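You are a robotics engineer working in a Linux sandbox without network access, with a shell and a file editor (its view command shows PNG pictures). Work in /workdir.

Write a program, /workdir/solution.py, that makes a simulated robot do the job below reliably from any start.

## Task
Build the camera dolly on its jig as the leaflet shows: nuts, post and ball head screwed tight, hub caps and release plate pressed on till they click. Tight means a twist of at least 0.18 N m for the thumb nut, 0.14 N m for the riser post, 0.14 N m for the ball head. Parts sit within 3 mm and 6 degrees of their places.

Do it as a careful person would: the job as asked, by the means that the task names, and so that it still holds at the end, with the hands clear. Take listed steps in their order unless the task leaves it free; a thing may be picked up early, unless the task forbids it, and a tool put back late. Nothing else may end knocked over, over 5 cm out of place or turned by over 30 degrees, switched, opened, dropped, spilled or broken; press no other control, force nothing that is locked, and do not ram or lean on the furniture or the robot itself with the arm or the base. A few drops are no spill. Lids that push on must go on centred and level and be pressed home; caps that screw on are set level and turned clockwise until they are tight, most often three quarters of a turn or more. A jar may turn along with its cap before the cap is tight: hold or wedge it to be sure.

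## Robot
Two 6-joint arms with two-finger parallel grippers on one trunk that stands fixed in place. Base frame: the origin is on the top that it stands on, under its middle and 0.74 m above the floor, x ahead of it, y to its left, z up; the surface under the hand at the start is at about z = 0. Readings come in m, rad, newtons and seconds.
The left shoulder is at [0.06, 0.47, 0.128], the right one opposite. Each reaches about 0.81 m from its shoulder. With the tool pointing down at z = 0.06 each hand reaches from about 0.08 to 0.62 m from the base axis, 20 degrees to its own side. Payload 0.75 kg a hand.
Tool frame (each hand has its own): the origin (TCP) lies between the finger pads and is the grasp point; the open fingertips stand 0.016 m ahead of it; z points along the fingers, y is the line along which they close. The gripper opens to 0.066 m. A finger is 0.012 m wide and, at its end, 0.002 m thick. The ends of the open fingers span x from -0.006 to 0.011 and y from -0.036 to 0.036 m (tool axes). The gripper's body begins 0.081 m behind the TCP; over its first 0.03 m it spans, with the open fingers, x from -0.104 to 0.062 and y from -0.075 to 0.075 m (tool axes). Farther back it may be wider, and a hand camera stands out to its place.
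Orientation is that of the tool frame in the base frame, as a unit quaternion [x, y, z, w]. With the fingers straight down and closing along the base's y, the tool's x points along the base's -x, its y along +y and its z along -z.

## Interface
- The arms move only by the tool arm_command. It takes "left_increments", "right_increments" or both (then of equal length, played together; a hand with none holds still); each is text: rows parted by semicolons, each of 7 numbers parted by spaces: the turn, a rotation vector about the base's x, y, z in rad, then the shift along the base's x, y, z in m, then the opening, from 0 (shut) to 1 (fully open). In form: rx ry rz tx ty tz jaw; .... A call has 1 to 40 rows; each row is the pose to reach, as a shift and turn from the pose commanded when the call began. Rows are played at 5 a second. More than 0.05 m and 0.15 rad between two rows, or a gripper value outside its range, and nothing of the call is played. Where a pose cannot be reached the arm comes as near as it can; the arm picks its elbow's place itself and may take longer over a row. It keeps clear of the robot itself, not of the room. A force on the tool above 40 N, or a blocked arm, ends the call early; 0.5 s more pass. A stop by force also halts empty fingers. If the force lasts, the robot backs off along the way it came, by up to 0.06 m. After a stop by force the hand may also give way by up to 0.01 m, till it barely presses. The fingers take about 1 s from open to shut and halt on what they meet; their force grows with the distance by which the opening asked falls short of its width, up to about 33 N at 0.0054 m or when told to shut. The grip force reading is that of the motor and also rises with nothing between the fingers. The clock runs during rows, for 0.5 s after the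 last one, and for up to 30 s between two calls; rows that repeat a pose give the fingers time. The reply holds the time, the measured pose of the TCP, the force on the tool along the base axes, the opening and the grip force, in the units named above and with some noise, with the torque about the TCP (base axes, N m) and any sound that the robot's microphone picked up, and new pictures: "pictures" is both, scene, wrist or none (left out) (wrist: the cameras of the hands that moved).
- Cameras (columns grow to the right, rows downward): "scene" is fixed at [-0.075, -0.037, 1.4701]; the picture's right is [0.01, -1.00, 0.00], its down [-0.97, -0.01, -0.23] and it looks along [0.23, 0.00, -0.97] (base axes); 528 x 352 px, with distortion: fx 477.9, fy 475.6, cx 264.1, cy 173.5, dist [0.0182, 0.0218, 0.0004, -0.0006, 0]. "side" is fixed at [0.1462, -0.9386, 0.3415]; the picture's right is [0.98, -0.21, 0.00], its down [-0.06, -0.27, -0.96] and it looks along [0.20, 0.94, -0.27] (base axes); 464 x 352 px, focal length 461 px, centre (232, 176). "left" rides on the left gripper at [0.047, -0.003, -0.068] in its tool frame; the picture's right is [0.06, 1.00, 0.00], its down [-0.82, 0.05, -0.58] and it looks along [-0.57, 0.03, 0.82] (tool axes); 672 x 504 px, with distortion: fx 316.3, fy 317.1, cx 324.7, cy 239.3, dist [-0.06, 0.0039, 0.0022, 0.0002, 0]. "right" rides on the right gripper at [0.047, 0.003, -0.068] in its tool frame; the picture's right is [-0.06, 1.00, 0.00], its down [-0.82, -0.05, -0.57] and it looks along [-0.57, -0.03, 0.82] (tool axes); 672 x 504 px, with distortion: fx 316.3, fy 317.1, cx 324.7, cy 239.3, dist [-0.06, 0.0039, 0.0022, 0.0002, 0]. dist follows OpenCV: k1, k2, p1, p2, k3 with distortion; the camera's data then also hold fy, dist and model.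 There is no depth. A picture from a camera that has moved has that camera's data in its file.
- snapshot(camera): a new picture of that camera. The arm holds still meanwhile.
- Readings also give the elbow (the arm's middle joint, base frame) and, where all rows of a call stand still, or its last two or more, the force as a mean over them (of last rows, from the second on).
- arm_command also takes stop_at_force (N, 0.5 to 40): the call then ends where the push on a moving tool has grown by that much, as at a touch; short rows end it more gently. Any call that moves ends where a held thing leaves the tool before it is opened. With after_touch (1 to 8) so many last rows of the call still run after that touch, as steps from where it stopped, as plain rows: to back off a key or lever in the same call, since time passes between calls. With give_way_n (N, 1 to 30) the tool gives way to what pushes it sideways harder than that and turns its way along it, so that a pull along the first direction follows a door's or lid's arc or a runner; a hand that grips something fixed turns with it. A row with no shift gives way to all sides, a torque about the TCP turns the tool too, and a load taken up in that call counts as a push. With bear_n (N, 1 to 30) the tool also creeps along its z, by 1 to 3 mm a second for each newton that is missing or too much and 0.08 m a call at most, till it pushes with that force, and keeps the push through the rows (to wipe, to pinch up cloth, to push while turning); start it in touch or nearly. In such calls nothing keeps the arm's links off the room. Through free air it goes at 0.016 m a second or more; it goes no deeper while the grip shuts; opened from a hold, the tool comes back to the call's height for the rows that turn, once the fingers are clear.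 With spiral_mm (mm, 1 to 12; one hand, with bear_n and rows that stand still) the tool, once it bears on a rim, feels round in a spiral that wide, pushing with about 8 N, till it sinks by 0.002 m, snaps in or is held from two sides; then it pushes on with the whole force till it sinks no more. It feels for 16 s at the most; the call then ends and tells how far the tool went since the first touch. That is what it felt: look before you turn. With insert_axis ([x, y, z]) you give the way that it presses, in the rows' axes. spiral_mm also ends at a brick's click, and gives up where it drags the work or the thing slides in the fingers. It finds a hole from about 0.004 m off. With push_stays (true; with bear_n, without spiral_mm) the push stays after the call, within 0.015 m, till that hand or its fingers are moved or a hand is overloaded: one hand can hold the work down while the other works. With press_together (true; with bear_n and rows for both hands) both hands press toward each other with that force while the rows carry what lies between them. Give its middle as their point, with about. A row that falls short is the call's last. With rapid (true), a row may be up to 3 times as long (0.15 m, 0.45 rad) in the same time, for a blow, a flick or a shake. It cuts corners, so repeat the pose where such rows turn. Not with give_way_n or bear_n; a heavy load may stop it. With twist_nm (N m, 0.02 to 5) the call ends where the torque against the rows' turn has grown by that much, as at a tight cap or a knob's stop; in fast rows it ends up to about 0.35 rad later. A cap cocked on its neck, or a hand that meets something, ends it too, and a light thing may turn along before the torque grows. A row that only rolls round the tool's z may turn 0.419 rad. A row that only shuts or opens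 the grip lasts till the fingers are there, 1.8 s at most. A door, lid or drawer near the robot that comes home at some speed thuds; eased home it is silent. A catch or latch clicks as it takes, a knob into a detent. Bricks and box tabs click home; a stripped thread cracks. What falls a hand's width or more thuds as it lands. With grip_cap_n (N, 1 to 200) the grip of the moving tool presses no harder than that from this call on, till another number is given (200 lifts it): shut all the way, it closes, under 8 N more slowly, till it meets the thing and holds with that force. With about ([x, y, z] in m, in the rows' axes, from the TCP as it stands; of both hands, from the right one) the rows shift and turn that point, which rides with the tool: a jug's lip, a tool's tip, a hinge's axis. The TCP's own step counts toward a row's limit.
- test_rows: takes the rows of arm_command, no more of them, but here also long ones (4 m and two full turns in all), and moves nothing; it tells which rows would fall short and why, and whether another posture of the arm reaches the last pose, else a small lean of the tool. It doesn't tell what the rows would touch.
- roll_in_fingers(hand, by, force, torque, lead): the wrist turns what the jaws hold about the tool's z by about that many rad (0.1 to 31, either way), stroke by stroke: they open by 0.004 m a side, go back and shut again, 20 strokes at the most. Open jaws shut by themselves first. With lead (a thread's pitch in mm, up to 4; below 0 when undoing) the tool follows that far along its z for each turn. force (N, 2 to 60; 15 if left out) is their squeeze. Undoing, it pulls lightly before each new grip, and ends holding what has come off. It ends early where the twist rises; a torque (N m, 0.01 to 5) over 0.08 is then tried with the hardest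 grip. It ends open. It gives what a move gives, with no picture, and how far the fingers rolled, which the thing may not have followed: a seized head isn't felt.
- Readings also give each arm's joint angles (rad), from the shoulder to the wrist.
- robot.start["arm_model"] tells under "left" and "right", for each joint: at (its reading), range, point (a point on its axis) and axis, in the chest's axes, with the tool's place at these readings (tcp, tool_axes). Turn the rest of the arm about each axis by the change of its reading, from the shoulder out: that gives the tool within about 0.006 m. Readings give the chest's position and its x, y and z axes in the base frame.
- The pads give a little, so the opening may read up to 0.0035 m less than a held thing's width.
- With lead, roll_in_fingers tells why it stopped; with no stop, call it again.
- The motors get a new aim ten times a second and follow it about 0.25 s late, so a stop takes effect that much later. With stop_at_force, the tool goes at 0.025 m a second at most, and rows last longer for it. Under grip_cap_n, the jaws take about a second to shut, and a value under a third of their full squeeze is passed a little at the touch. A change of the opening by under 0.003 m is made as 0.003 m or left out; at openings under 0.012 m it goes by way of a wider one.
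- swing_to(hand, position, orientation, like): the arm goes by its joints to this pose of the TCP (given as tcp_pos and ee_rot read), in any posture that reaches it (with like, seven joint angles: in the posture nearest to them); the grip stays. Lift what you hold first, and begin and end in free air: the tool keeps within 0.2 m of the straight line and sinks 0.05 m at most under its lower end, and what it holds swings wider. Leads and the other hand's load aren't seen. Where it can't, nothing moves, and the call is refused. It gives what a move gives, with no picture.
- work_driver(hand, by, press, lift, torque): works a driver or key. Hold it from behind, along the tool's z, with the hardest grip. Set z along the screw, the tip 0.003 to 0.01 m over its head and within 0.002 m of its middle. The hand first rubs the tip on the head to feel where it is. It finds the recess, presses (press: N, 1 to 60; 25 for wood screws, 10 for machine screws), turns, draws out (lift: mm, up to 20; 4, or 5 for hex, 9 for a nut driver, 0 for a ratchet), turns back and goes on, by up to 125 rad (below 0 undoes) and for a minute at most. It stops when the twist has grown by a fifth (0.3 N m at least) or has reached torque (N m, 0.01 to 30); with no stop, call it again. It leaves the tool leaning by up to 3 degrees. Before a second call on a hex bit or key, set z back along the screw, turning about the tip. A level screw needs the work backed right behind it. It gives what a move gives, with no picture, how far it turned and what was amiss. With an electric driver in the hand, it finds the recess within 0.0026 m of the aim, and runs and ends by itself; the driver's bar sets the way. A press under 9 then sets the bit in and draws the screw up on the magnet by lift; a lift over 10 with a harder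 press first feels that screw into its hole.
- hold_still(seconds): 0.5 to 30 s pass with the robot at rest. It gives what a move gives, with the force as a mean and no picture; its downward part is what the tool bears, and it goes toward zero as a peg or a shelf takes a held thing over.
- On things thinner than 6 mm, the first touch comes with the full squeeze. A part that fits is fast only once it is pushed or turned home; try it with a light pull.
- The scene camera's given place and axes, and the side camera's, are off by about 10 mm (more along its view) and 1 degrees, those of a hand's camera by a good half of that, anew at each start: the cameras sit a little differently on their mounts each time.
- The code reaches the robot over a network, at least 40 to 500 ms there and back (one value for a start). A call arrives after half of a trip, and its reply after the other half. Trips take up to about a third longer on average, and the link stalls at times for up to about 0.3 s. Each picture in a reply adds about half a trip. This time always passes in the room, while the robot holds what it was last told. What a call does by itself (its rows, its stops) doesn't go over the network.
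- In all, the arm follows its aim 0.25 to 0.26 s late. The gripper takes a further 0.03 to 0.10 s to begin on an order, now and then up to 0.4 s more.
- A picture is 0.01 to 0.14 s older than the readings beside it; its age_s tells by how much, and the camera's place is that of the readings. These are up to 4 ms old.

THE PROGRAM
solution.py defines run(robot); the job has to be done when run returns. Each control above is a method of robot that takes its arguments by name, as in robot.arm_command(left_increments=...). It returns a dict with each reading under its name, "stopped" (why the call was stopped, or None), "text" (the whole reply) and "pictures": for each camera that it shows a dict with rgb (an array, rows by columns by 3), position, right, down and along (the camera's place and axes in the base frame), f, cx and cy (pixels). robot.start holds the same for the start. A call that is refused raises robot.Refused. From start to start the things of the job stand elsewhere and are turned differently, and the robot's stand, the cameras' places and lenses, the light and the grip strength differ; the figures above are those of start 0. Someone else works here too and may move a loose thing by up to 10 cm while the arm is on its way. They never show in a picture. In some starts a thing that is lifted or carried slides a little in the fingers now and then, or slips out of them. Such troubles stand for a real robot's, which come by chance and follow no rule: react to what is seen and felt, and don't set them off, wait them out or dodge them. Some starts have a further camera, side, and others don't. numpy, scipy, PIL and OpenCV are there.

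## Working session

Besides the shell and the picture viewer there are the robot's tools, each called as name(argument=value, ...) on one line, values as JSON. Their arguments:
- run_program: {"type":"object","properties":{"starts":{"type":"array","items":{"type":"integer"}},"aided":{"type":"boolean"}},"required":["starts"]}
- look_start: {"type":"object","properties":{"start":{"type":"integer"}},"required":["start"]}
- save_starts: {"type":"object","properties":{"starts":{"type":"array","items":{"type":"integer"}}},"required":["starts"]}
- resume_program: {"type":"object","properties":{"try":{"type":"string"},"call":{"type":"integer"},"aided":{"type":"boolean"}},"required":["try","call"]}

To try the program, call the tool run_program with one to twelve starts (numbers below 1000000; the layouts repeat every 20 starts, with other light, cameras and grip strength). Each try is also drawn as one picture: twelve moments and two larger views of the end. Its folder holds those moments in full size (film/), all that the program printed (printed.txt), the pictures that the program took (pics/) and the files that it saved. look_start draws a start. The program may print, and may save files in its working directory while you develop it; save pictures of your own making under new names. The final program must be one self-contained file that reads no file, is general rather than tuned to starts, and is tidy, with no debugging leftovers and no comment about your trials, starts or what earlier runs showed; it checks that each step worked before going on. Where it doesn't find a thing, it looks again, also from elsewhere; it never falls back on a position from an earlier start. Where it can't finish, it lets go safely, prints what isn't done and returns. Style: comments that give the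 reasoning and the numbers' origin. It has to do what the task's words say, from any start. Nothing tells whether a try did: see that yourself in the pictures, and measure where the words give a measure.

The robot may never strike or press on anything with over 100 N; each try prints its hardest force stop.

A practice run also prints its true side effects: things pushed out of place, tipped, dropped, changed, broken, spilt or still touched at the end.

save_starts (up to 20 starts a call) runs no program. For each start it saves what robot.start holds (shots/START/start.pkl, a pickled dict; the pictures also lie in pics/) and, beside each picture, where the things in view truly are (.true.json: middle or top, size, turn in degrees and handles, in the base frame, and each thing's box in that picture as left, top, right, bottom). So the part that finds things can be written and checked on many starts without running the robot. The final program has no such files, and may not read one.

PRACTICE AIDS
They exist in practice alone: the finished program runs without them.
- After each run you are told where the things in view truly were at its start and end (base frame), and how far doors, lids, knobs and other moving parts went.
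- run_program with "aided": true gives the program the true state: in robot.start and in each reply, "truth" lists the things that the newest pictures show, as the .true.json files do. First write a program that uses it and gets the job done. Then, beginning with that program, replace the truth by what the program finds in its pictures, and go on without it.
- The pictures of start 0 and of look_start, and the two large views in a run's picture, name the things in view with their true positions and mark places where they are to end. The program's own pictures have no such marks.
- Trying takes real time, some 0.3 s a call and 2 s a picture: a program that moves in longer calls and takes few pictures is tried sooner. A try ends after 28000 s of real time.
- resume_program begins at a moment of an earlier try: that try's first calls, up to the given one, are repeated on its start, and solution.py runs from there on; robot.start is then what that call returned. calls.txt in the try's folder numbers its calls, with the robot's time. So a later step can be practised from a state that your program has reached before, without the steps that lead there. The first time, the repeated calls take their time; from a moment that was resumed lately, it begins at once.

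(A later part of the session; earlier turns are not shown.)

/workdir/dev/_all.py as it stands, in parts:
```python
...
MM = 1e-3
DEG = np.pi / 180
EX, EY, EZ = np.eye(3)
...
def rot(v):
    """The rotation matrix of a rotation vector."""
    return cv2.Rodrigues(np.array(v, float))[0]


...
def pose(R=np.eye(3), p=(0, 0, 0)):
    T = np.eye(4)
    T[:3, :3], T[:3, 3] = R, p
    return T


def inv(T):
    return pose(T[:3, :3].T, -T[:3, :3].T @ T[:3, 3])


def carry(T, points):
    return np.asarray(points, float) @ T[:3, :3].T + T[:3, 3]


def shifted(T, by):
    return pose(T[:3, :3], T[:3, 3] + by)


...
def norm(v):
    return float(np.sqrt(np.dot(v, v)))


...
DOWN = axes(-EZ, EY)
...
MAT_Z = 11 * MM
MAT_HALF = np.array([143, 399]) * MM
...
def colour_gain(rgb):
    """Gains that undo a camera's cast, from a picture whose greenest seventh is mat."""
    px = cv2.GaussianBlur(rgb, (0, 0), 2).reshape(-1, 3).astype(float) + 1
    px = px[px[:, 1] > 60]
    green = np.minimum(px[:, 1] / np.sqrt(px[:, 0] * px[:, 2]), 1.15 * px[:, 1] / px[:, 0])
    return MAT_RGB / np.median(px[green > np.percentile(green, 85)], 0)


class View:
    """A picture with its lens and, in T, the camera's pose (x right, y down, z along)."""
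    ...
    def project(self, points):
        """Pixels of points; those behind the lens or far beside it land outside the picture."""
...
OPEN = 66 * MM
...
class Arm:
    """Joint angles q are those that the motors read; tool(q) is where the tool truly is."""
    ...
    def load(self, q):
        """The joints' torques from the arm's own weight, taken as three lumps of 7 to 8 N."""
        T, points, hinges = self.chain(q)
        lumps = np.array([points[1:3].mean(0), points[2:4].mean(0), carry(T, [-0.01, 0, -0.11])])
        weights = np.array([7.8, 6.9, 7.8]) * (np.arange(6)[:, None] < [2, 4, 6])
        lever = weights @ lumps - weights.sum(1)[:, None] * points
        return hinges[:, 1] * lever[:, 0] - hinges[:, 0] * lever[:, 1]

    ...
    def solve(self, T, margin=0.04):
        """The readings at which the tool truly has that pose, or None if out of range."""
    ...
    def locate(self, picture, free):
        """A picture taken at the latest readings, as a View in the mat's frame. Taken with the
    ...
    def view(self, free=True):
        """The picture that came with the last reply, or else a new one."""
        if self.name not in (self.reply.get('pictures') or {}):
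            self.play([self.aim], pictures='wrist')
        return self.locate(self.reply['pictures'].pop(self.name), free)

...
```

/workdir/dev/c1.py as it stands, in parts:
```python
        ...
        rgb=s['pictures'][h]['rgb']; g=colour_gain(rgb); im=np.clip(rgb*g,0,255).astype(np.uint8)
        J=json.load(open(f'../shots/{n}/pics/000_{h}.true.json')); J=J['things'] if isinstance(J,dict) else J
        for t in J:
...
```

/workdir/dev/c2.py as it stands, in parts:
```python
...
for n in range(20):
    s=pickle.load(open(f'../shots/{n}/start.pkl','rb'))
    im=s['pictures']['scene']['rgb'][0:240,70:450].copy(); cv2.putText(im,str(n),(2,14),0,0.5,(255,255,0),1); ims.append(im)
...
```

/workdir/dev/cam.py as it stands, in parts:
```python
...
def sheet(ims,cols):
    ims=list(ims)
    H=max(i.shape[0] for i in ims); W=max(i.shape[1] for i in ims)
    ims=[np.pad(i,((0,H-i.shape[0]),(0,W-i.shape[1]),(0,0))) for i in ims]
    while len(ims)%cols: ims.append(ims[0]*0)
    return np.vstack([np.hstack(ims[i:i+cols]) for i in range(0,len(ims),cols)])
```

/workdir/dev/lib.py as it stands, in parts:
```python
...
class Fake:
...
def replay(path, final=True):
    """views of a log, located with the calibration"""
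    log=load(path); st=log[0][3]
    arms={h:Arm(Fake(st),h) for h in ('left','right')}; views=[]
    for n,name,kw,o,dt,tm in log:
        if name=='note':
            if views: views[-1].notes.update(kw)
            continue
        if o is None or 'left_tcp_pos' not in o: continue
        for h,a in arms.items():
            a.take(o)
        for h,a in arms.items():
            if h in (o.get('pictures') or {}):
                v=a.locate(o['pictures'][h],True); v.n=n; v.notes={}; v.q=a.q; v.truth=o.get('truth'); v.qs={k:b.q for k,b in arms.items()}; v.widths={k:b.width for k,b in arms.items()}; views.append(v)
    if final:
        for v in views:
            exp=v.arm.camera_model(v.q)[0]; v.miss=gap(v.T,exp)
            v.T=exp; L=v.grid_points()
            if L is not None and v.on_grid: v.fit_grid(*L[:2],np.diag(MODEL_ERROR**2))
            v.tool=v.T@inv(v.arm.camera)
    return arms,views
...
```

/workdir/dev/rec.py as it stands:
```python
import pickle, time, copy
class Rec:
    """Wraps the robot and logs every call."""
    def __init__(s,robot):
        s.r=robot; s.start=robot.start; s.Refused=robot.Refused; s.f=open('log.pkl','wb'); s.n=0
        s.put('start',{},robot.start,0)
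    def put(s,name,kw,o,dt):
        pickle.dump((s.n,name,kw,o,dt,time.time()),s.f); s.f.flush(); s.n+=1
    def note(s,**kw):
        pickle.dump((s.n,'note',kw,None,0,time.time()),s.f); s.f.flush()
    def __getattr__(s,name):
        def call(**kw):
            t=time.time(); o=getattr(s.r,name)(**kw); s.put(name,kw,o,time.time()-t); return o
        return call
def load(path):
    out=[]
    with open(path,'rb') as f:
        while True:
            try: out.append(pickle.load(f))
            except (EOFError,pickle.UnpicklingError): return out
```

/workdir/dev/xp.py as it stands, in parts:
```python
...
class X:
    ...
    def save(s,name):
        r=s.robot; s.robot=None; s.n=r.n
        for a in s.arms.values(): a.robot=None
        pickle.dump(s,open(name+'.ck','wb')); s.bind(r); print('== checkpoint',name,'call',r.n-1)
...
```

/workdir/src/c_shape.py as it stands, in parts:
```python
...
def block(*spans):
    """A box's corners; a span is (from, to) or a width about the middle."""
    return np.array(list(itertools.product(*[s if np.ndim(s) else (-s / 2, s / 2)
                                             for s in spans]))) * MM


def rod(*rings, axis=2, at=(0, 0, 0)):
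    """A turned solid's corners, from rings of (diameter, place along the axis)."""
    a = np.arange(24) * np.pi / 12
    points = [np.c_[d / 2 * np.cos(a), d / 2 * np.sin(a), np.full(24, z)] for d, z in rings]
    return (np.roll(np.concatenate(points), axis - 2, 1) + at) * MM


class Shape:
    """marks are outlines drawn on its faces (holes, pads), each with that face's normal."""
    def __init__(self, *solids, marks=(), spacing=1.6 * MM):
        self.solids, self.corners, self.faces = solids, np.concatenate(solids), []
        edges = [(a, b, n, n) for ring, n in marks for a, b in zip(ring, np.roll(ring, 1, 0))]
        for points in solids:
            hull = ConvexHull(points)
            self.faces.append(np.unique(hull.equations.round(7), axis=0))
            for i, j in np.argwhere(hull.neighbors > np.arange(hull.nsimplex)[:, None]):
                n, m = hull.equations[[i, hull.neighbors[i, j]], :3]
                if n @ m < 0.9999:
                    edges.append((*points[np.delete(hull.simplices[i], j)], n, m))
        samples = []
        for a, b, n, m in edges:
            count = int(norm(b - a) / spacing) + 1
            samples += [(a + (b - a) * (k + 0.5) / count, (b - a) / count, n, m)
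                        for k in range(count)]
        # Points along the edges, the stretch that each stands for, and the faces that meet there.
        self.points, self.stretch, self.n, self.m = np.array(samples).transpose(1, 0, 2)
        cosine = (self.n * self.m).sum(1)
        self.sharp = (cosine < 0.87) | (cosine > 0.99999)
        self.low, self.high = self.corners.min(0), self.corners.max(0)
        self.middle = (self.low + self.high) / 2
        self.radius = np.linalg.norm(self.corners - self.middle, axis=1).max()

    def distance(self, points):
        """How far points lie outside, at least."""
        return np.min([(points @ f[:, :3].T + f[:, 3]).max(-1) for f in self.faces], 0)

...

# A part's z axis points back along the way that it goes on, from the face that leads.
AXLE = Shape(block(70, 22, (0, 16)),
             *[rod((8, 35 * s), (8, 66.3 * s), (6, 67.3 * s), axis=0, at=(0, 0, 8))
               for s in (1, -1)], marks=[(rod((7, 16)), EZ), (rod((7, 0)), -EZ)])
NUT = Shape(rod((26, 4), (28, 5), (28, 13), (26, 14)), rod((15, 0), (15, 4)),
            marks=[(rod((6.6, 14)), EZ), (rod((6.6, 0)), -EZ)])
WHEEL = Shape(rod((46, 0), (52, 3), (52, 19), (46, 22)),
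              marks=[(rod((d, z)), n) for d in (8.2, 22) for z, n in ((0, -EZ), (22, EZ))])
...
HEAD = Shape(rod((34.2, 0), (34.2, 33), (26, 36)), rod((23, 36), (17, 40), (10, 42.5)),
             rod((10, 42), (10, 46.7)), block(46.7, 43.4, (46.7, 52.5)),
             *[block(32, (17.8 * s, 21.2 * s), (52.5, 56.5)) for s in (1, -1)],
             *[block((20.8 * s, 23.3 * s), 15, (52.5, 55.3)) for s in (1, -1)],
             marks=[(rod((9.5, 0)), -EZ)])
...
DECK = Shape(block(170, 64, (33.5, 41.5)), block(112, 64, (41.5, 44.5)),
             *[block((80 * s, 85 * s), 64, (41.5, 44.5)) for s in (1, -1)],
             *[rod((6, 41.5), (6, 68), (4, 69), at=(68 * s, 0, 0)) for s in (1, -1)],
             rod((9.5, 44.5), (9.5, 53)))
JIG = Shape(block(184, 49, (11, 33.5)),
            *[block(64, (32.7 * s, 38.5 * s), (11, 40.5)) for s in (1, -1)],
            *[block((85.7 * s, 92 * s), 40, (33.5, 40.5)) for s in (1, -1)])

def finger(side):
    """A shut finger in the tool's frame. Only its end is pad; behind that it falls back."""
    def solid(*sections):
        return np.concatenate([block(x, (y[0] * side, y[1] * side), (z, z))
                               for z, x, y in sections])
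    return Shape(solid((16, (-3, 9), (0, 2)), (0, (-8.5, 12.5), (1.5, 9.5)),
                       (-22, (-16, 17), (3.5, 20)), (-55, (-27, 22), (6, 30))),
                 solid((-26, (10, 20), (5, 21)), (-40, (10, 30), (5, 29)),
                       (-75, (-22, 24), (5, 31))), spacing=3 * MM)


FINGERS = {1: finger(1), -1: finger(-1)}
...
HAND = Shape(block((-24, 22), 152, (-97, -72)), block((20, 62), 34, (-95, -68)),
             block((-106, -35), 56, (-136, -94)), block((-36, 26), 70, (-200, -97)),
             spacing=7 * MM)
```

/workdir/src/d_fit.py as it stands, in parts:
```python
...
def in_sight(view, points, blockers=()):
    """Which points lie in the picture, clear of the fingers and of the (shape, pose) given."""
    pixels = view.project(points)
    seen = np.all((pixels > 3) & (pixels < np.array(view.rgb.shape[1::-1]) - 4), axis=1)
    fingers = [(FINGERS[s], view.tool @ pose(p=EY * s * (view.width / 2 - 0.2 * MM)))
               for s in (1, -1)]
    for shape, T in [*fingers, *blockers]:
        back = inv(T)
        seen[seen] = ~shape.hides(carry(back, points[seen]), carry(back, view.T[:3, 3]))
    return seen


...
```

View /workdir/v/a.png

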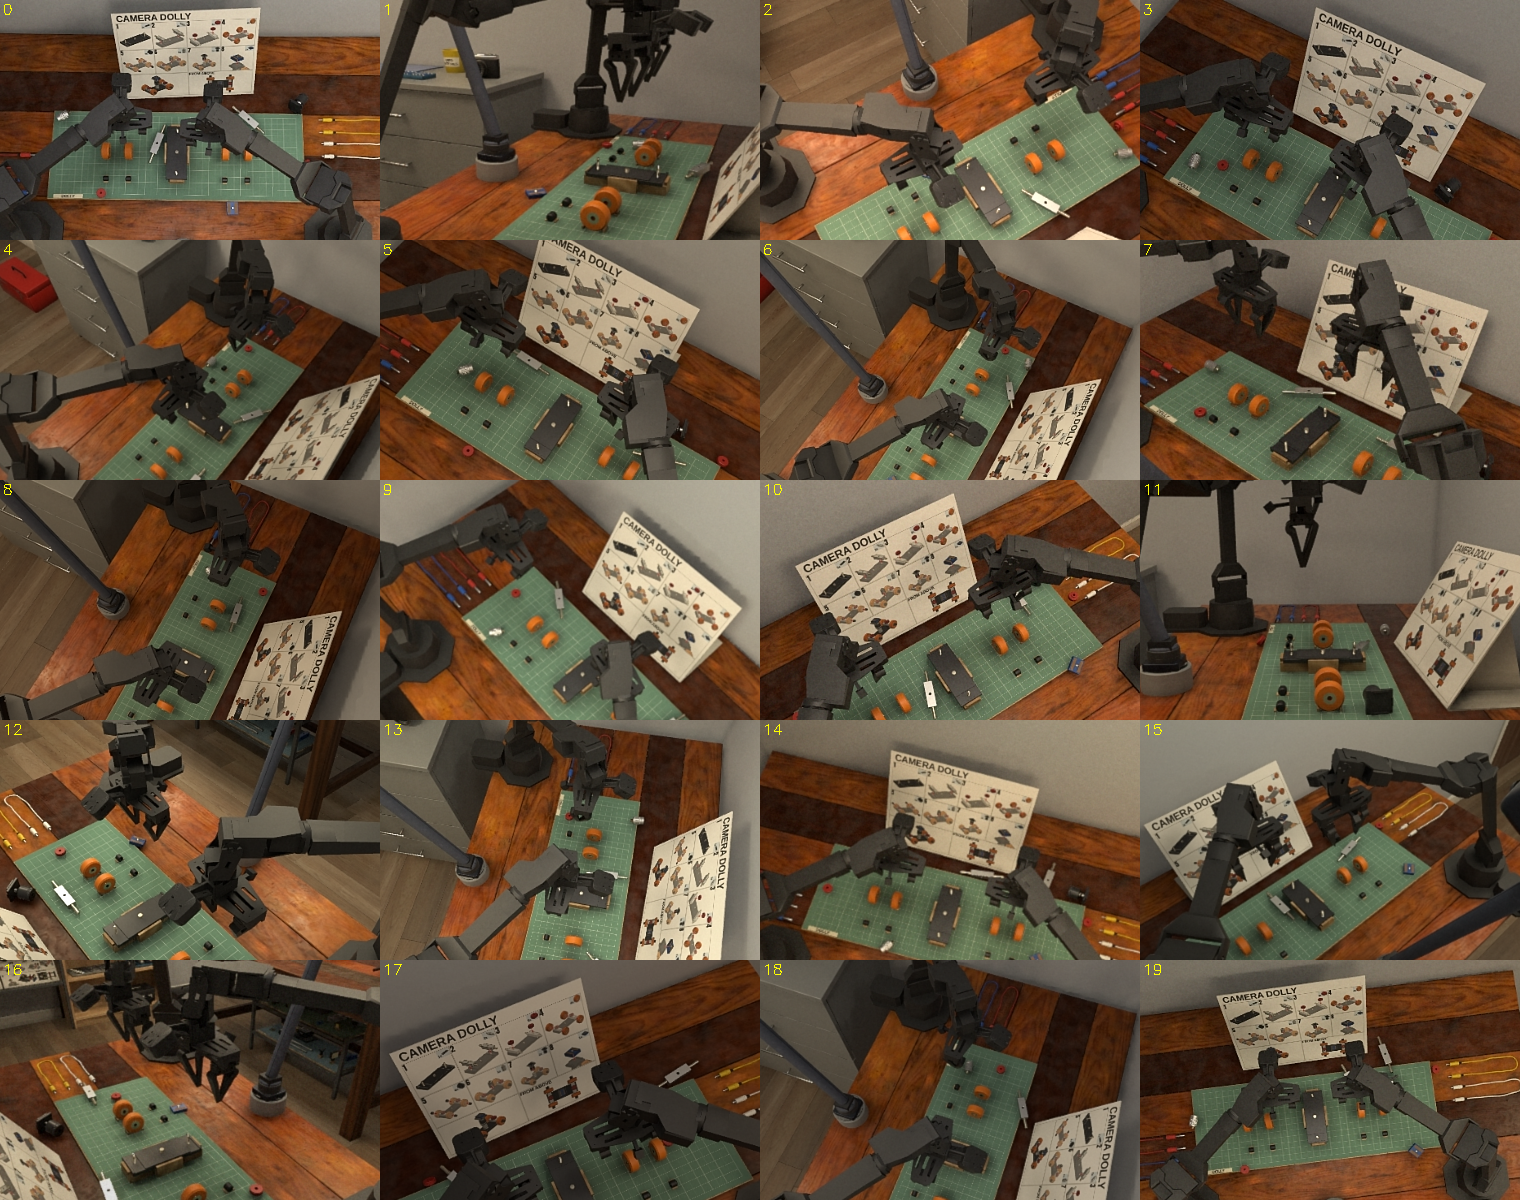

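```bash
cd /workdir/dev; cat > c3.py <<'E'
from lib import *
ims=[]
for n in range(0,20):
    s=pickle.load(open(f'../shots/{n}/start.pkl','rb'))
    res=[]
    X,Y=np.meshgrid(np.arange(0.32,0.12,-0.002),np.arange(0.36,-0.36,-0.002),indexing='ij'); P=np.stack([X,Y,X*0],-1); out=np.zeros(X.shape+(3,),np.uint8)
    for h in ('left','right'):
        a=Arm(Fake(s),h); v=a.locate(s['pictures'][h],True)
        uv=v.project(P).astype(np.float32); out=np.maximum(out,cv2.remap(v.rgb,uv[...,0],uv[...,1],cv2.INTER_LINEAR))
    cv2.putText(out,'%d %.3f %.3f'%(n,-a.base[0,3],-a.base[1,3]),(2,94),0,0.4,(255,255,0),1)
    out[60,::4]=(0,255,255); out[50,::8]=(0,255,255); out[::4,80]=out[::4,280]=(0,255,255); ims.append(out)
save('a',sheet(ims,4))
E
python c3.py
```

```text
(no output)
```

View /workdir/v/a.png

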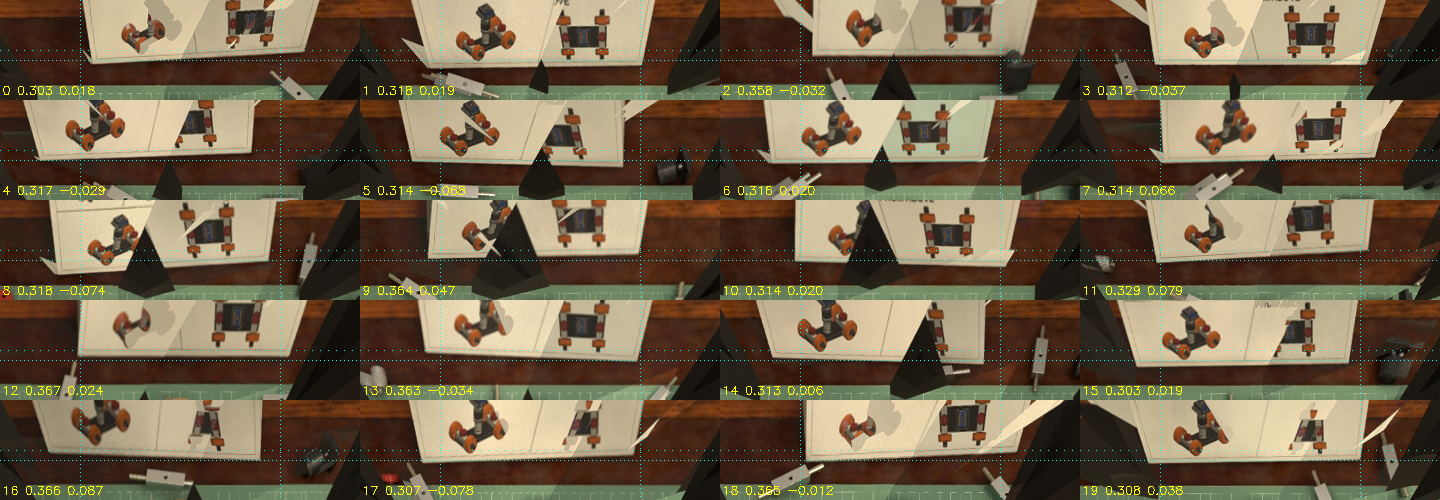

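```bash
cd /workdir/dev; cat > c4.py <<'E'
from lib import *
import json, cam
from scipy.optimize import least_squares
s=pickle.load(open('../shots/0/start.pkl','rb')); v=cam.View(s['pictures']['scene'])
px=np.array([[181,13],[331,8],[187,101],[326,93]],float)
def f(x):
    T=pose(rot(EZ*x[2])@rot(EY*x[3]),[x[0],x[1],0]); return (v.project(carry(T,[[0,.21,x[4]],[0,-.21,x[4]],[0,.21,0],[0,-.21,0]]))-px).ravel()
r=least_squares(f,[.5,0,0,.5,.3]); print(r.x,r.x[3]/DEG,r.fun)
# colour clusters
data={}
for n in range(20):
    s=pickle.load(open(f'../shots/{n}/start.pkl','rb'))
    for h in ('left','right'):
        rgb=s['pictures'][h]['rgb']; g=colour_gain(rgb); im=cv2.GaussianBlur(np.clip(rgb*g,0,255).astype(np.uint8),(0,0),0.7)
        J=json.load(open(f'../shots/{n}/pics/000_{h}.true.json')); J=J['things'] if isinstance(J,dict) else J
        rest=np.ones(im.shape[:2],bool)
        for t in J:
            if 'box' in t:
                l,tp,r,b=t['box']; rest[max(tp-3,0):b+3,max(l-3,0):r+3]=False; w,hh=(r-l)//4,(b-tp)//4
                data.setdefault(t['name'],[]).append(im[tp+hh:b-hh,l+w:r-w].reshape(-1,3))
        data.setdefault('rest',[]).append(im[rest][::20])
ims=[]
for k,d in data.items():
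    d=np.concatenate(d).astype(float)+4; a=np.log(d[:,0]/d[:,1]); b=np.log(d[:,2]/d[:,1]); l=d[:,1]
    two=[]
    for u,rg in ((b,(-1.6,0.8)),(np.log(l),(2,5.6))):
        H=np.histogram2d(-u,a,bins=(144,168),range=((-rg[1],-rg[0]),(-0.7,2.1)))[0]; im=np.repeat((255*np.log1p(H)/np.log1p(H.max()))[...,None],3,2).astype(np.uint8)
        for x in (0,.5,1,1.5): im[::3,int((x+.7)*60)]=(255,255,0)
        for y in ((0,-.5,-1) if u is b else np.log([30,60,120])): im[int((rg[1]-y)/(rg[1]-rg[0])*144),::3]=(0,255,255)
        two.append(im)
    im=np.vstack(two); cv2.putText(im,k,(2,12),0,0.45,(0,255,0),1); ims.append(im)
save('a',sheet(ims,9))
E
python c4.py
```

```text
[ 0.53 -0.01  0.05  0.51  0.31] 28.974770994125226 [-1.30  0.24 -1.26 -0.13  7.02 -1.46 -4.04  1.70]
```

View /workdir/v/a.png

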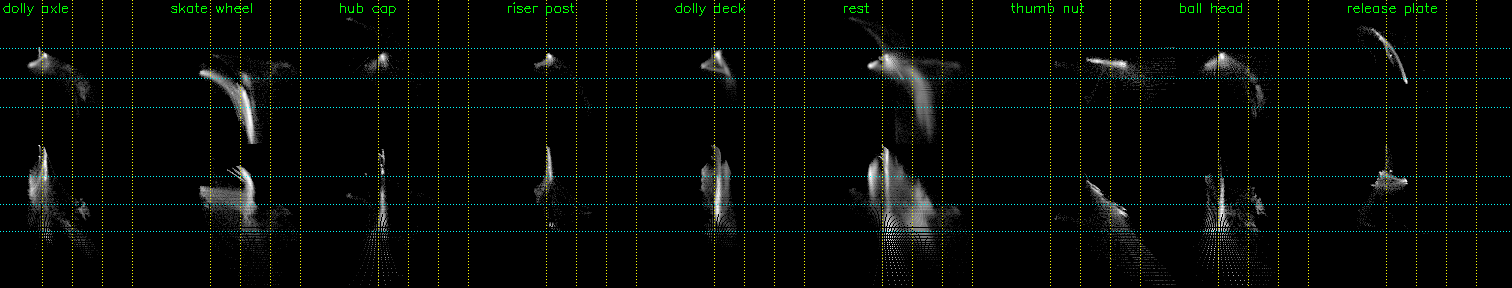

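```bash
cd /workdir; python - <<'E'
import re
p='src/c_shape.py'; s=open(p).read()
s=s.replace('''        self.low, self.high = self.corners.min(0), self.corners.max(0)
''','''        self.probes = np.r_[self.corners, self.points[self.sharp][::2]]
        self.low, self.high = self.corners.min(0), self.corners.max(0)
''')
s=s.replace('''# A part's z axis points back''','''def clearance(a, A, b, B, enough):
    """The gap between shape a at pose A and shape b at B, as far as it is less than enough."""
    for one, other, T in ((a, b, inv(B) @ A), (b, a, inv(A) @ B)):
        P = carry(T, one.probes)
        P = P[np.all((P > other.low - enough) & (P < other.high + enough), axis=1)]
        if len(P):
            enough = min(enough, other.distance(P).min())
    return enough


def ground(points, beyond=0.0):
    """The height of mat or bench under points."""
    return MAT_Z * np.all(np.abs(points[..., :2]) < MAT_HALF + beyond, axis=-1)


def rested(shape, T):
    """T raised or lowered until the shape stands on mat or bench."""
    P = carry(T, shape.probes)
    return shifted(T, EZ * (ground(P, -1 * MM) - P[:, 2]).max())


# A part's z axis points back''')
s=s.replace('''

def finger(side):''','''CRADLES = [Shape(*[block((x + near * s, x + (near + 4) * s), (y - 9, y + 9), (11, top))
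                   for s in (1, -1)], spacing=3 * MM)
           for x, near, top in ((5, 17, 18), (-80, 6.5, 14)) for y in (-220, -150, 150, 220)]
# The leaflet is an A3 card that leans back by 29 degrees from its foot, with a prop behind it.
LEAFLET = Shape(np.r_[block((0, 144), 420, (0, 0)), block((144, 144), 420, (260, 260))],
                spacing=8 * MM)
# The robot's mast and the arms' feet, in the base frame.
STAND = Shape(rod((100, 0), (100, 60)), rod((50, 60), (50, 450)),
              *[rod((d, 0), (d, top), at=(60, y, 0)) for y in (470, -470)
                for d, top in ((180, 45), (100, 130))], spacing=15 * MM)


def finger(side):''')
s+='''

def fingers(tool, width):
    return [(FINGERS[s], tool @ pose(p=EY * s * width / 2)) for s in (1, -1)]
'''
open(p,'w').write(s)
p='src/d_fit.py'; s=open(p).read()
s=s.replace('''    fingers = [(FINGERS[s], view.tool @ pose(p=EY * s * (view.width / 2 - 0.2 * MM)))
               for s in (1, -1)]
    for shape, T in [*fingers, *blockers]:''','''    for shape, T in [*fingers(view.tool, view.width - 0.4 * MM), *blockers]:''')
open(p,'w').write(s)
E
cd dev; cat > c5.py <<'E'
from lib import *
s=pickle.load(open('../shots/0/start.pkl','rb')); a=Arm(Fake(s),'left'); v=a.locate(s['pictures']['left'],True)
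print(a.hand,a.upper,a.fore,a.crook,[len(x.probes) for x in (AXLE,NUT,WHEEL,HEAD,DECK,JIG,HAND,FINGERS[1],LEAFLET,STAND)])
S=[(0.00,0.02,0.20,90,0),(0.0,0.20,0.17,-90,10),(0.0,0.24,0.20,90,-10),(0.0,0.44,0.18,-90,15),(0.02,0.30,0.14,0,25),(-0.04,0.14,0.16,170,-10)]
X,Y=np.meshgrid(np.arange(0.24,-0.24,-0.02),np.arange(0.5,-0.501,-0.02),indexing='ij'); P=np.stack([X,Y,X*0+0.02],-1).reshape(-1,3)
cnt=np.zeros(len(P),int)
for x,y,z,yaw,tilt in S:
    T=pose(rot(EZ*yaw*DEG)@rot(EY*tilt*DEG)@DOWN,[x,y,z]); v.tool=T; v.T=T@a.camera; v.width=OPEN
    ok=in_sight(v,P)&(np.linalg.norm(P-v.T[:3,3],axis=1)<0.38); cnt+=ok
    r=[]
    for bx,by in ((.315,.075),(.365,-.075),(.365,.075),(.315,-.075)):
        a.base=pose(p=[-bx,-by,0]); q=a.solve(T); r.append(q is not None)
    print(r,q,v.T[:3,2])
cnt=cnt.reshape(X.shape); cnt=cnt+cnt[:,::-1]
for row in cnt: print(''.join(map(str,row[:26])))
E
python c5.py
```

```text
0.19971544757479326 0.30590547559662934 0.2999856496567794 0.19596446810066184 [386, 360, 384, 700, 1044, 758, 252, 231, 186, 480]
[True, False, True, False] None [-0.04  0.58 -0.82]
[True, True, True, True] [ 0.98  0.35  1.30 -0.04  1.65 -0.60] [ 0.04 -0.42 -0.90]
[True, True, True, True] [ 0.93  0.22  1.38 -0.04  1.69  2.48] [-0.04  0.71 -0.70]
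[True, True, True, True] [ 0.55 -0.18  1.95 -0.16  1.52 -1.00] [ 0.04 -0.34 -0.94]
[True, True, True, True] [0.60 0.30 1.53 0.30 1.69 0.57] [ 0.18  0.04 -0.98]
[True, True, True, True] [ 1.03  0.44  1.19  0.19  1.64 -2.30] [-0.70  0.09 -0.70]
11222211222222222201111110
11222222222333222201111122
11122112223333322100111122
11122112223333322100111122
11112112223334321100111134
11112111222444421000011244
11120111233444541000022344
11221212333445532101122344
11222233333445532222223344
11222233333445433222223344
11222223333445433222223344
22322223333455433333323344
22333333344566654333323344
22333333444566655444434566
22333334444556655444434666
22333344444556655444435666
22333344444556654344445666
22233333443445543222244666
21122210112333543211233666
11121000111224542111232456
11111000111223332212232334
11111001111233332212332322
11111101111333332211332222
11111101112222332211223222
```

```bash
cd /workdir/dev; cat > c5.py <<'E'
from lib import *
s=pickle.load(open('../shots/0/start.pkl','rb')); a=Arm(Fake(s),'left'); v=a.locate(s['pictures']['left'],True)
X,Y=np.meshgrid(np.arange(0.21,-0.2,-0.02),np.arange(0.46,-0.461,-0.02),indexing='ij'); P=np.stack([X,Y,X*0+0.02],-1).reshape(-1,3)
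rng=np.random.default_rng(0); C=[]
leaf=pose(p=[0.165,0,0])
while len(C)<1500:
    x,y,z,yaw,tilt=rng.integers(-10,13)*10,rng.integers(4,45)*10,rng.integers(15,23)*10,rng.integers(-6,6)*30,rng.integers(-1,3)*15
    T=pose(rot(EZ*yaw*DEG)@rot(EY*tilt*DEG)@DOWN,np.array([x,y,z])*MM); good=True
    for bx,by in ((.315,.075),(.365,-.075),(.365,.075),(.315,-.075)):
        a.base=pose(p=[-bx,-by,0]); q=a.solve(T,0.15); good&=q is not None and q[2]>0.5 and q[4]>0.4
    if not good or min(clearance(HAND,T,LEAFLET,shifted(leaf,EY*d),0.05) for d in (0,0.2))<0.04: continue
    v.tool=T; v.T=T@a.camera; v.width=OPEN+0.01
    d=np.linalg.norm(P-v.T[:3,3],axis=1); px=v.project(P); ok=in_sight(v,P)&(d<0.37)&np.all((px>25)&(px<[647,479]),1)
    if (ok&(ground(P)>0)).sum()<130: continue
    C.append(((x,y,z,yaw,tilt),ok.reshape(X.shape),q))
def val(I):
    c=sum(C[i][1].astype(int) for i in I); c=c+c[:,::-1]
    t=[C[i][0][4] for i in I]; Q=np.array([C[i][2] for i in I])
    return -(3*(c==0).sum()+(c<2).sum()+0.05*(c<3).sum())+10*min(np.ptp(Q[:,3]),0.8)+10*min(np.ptp(Q[:,4]),0.8)+5*min(np.ptp(Q[:,5]),4),c
best=None
for rep in range(6):
    I=list(rng.integers(0,len(C),6))
    for it in range(18):
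        k=it%6; I[k]=max(range(len(C)),key=lambda i:val(I[:k]+[i]+I[k+1:])[0])
    if best is None or val(I)[0]>val(best)[0]: best=I
for i in sorted(best,key=lambda i:C[i][2][5]): print(tuple(map(int,C[i][0])),C[i][2])
print(val(best)[0])
for row in val(best)[1]: print(''.join(map(str,row[:24])))
E
time python c5.py
```

```text
(70, 90, 220, -180, 30) [ 1.11  0.56  0.86 -0.41  1.49 -2.05]
(-10, 100, 190, -180, 30) [ 1.26  0.39  1.25 -0.45  1.37 -1.82]
(10, 370, 220, -120, 30) [ 0.88 -0.06  1.76 -0.43  1.65 -1.21]
(80, 330, 200, -90, 30) [ 0.75  0.35  1.27 -0.33  1.88 -0.88]
(-50, 300, 190, 0, 30) [0.68 0.12 1.63 0.39 1.81 0.67]
(-20, 290, 200, 120, 30) [ 0.74 -0.34  2.10  0.26  0.90  2.74]
28.7
222233222432222222222222
222333234333222222222222
233344444444333323322222
333334444444433334433334
333333455555544455544444
333333466555554465544444
333333456655556555533344
333333455555556544433344
244444455555566644433344
344444455555566664433444
334444455554455664432334
334444544444555654323334
333443334444565544423334
333444333335555544344344
333444333334455554453344
333444333344555454444444
333344333334455444443444
333344433333344444445344
333334433323333444444332
222222333333223333343222
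222222233232222333332222
real	0m13.008s
user	0m13.065s
sys	0m0.042s
```

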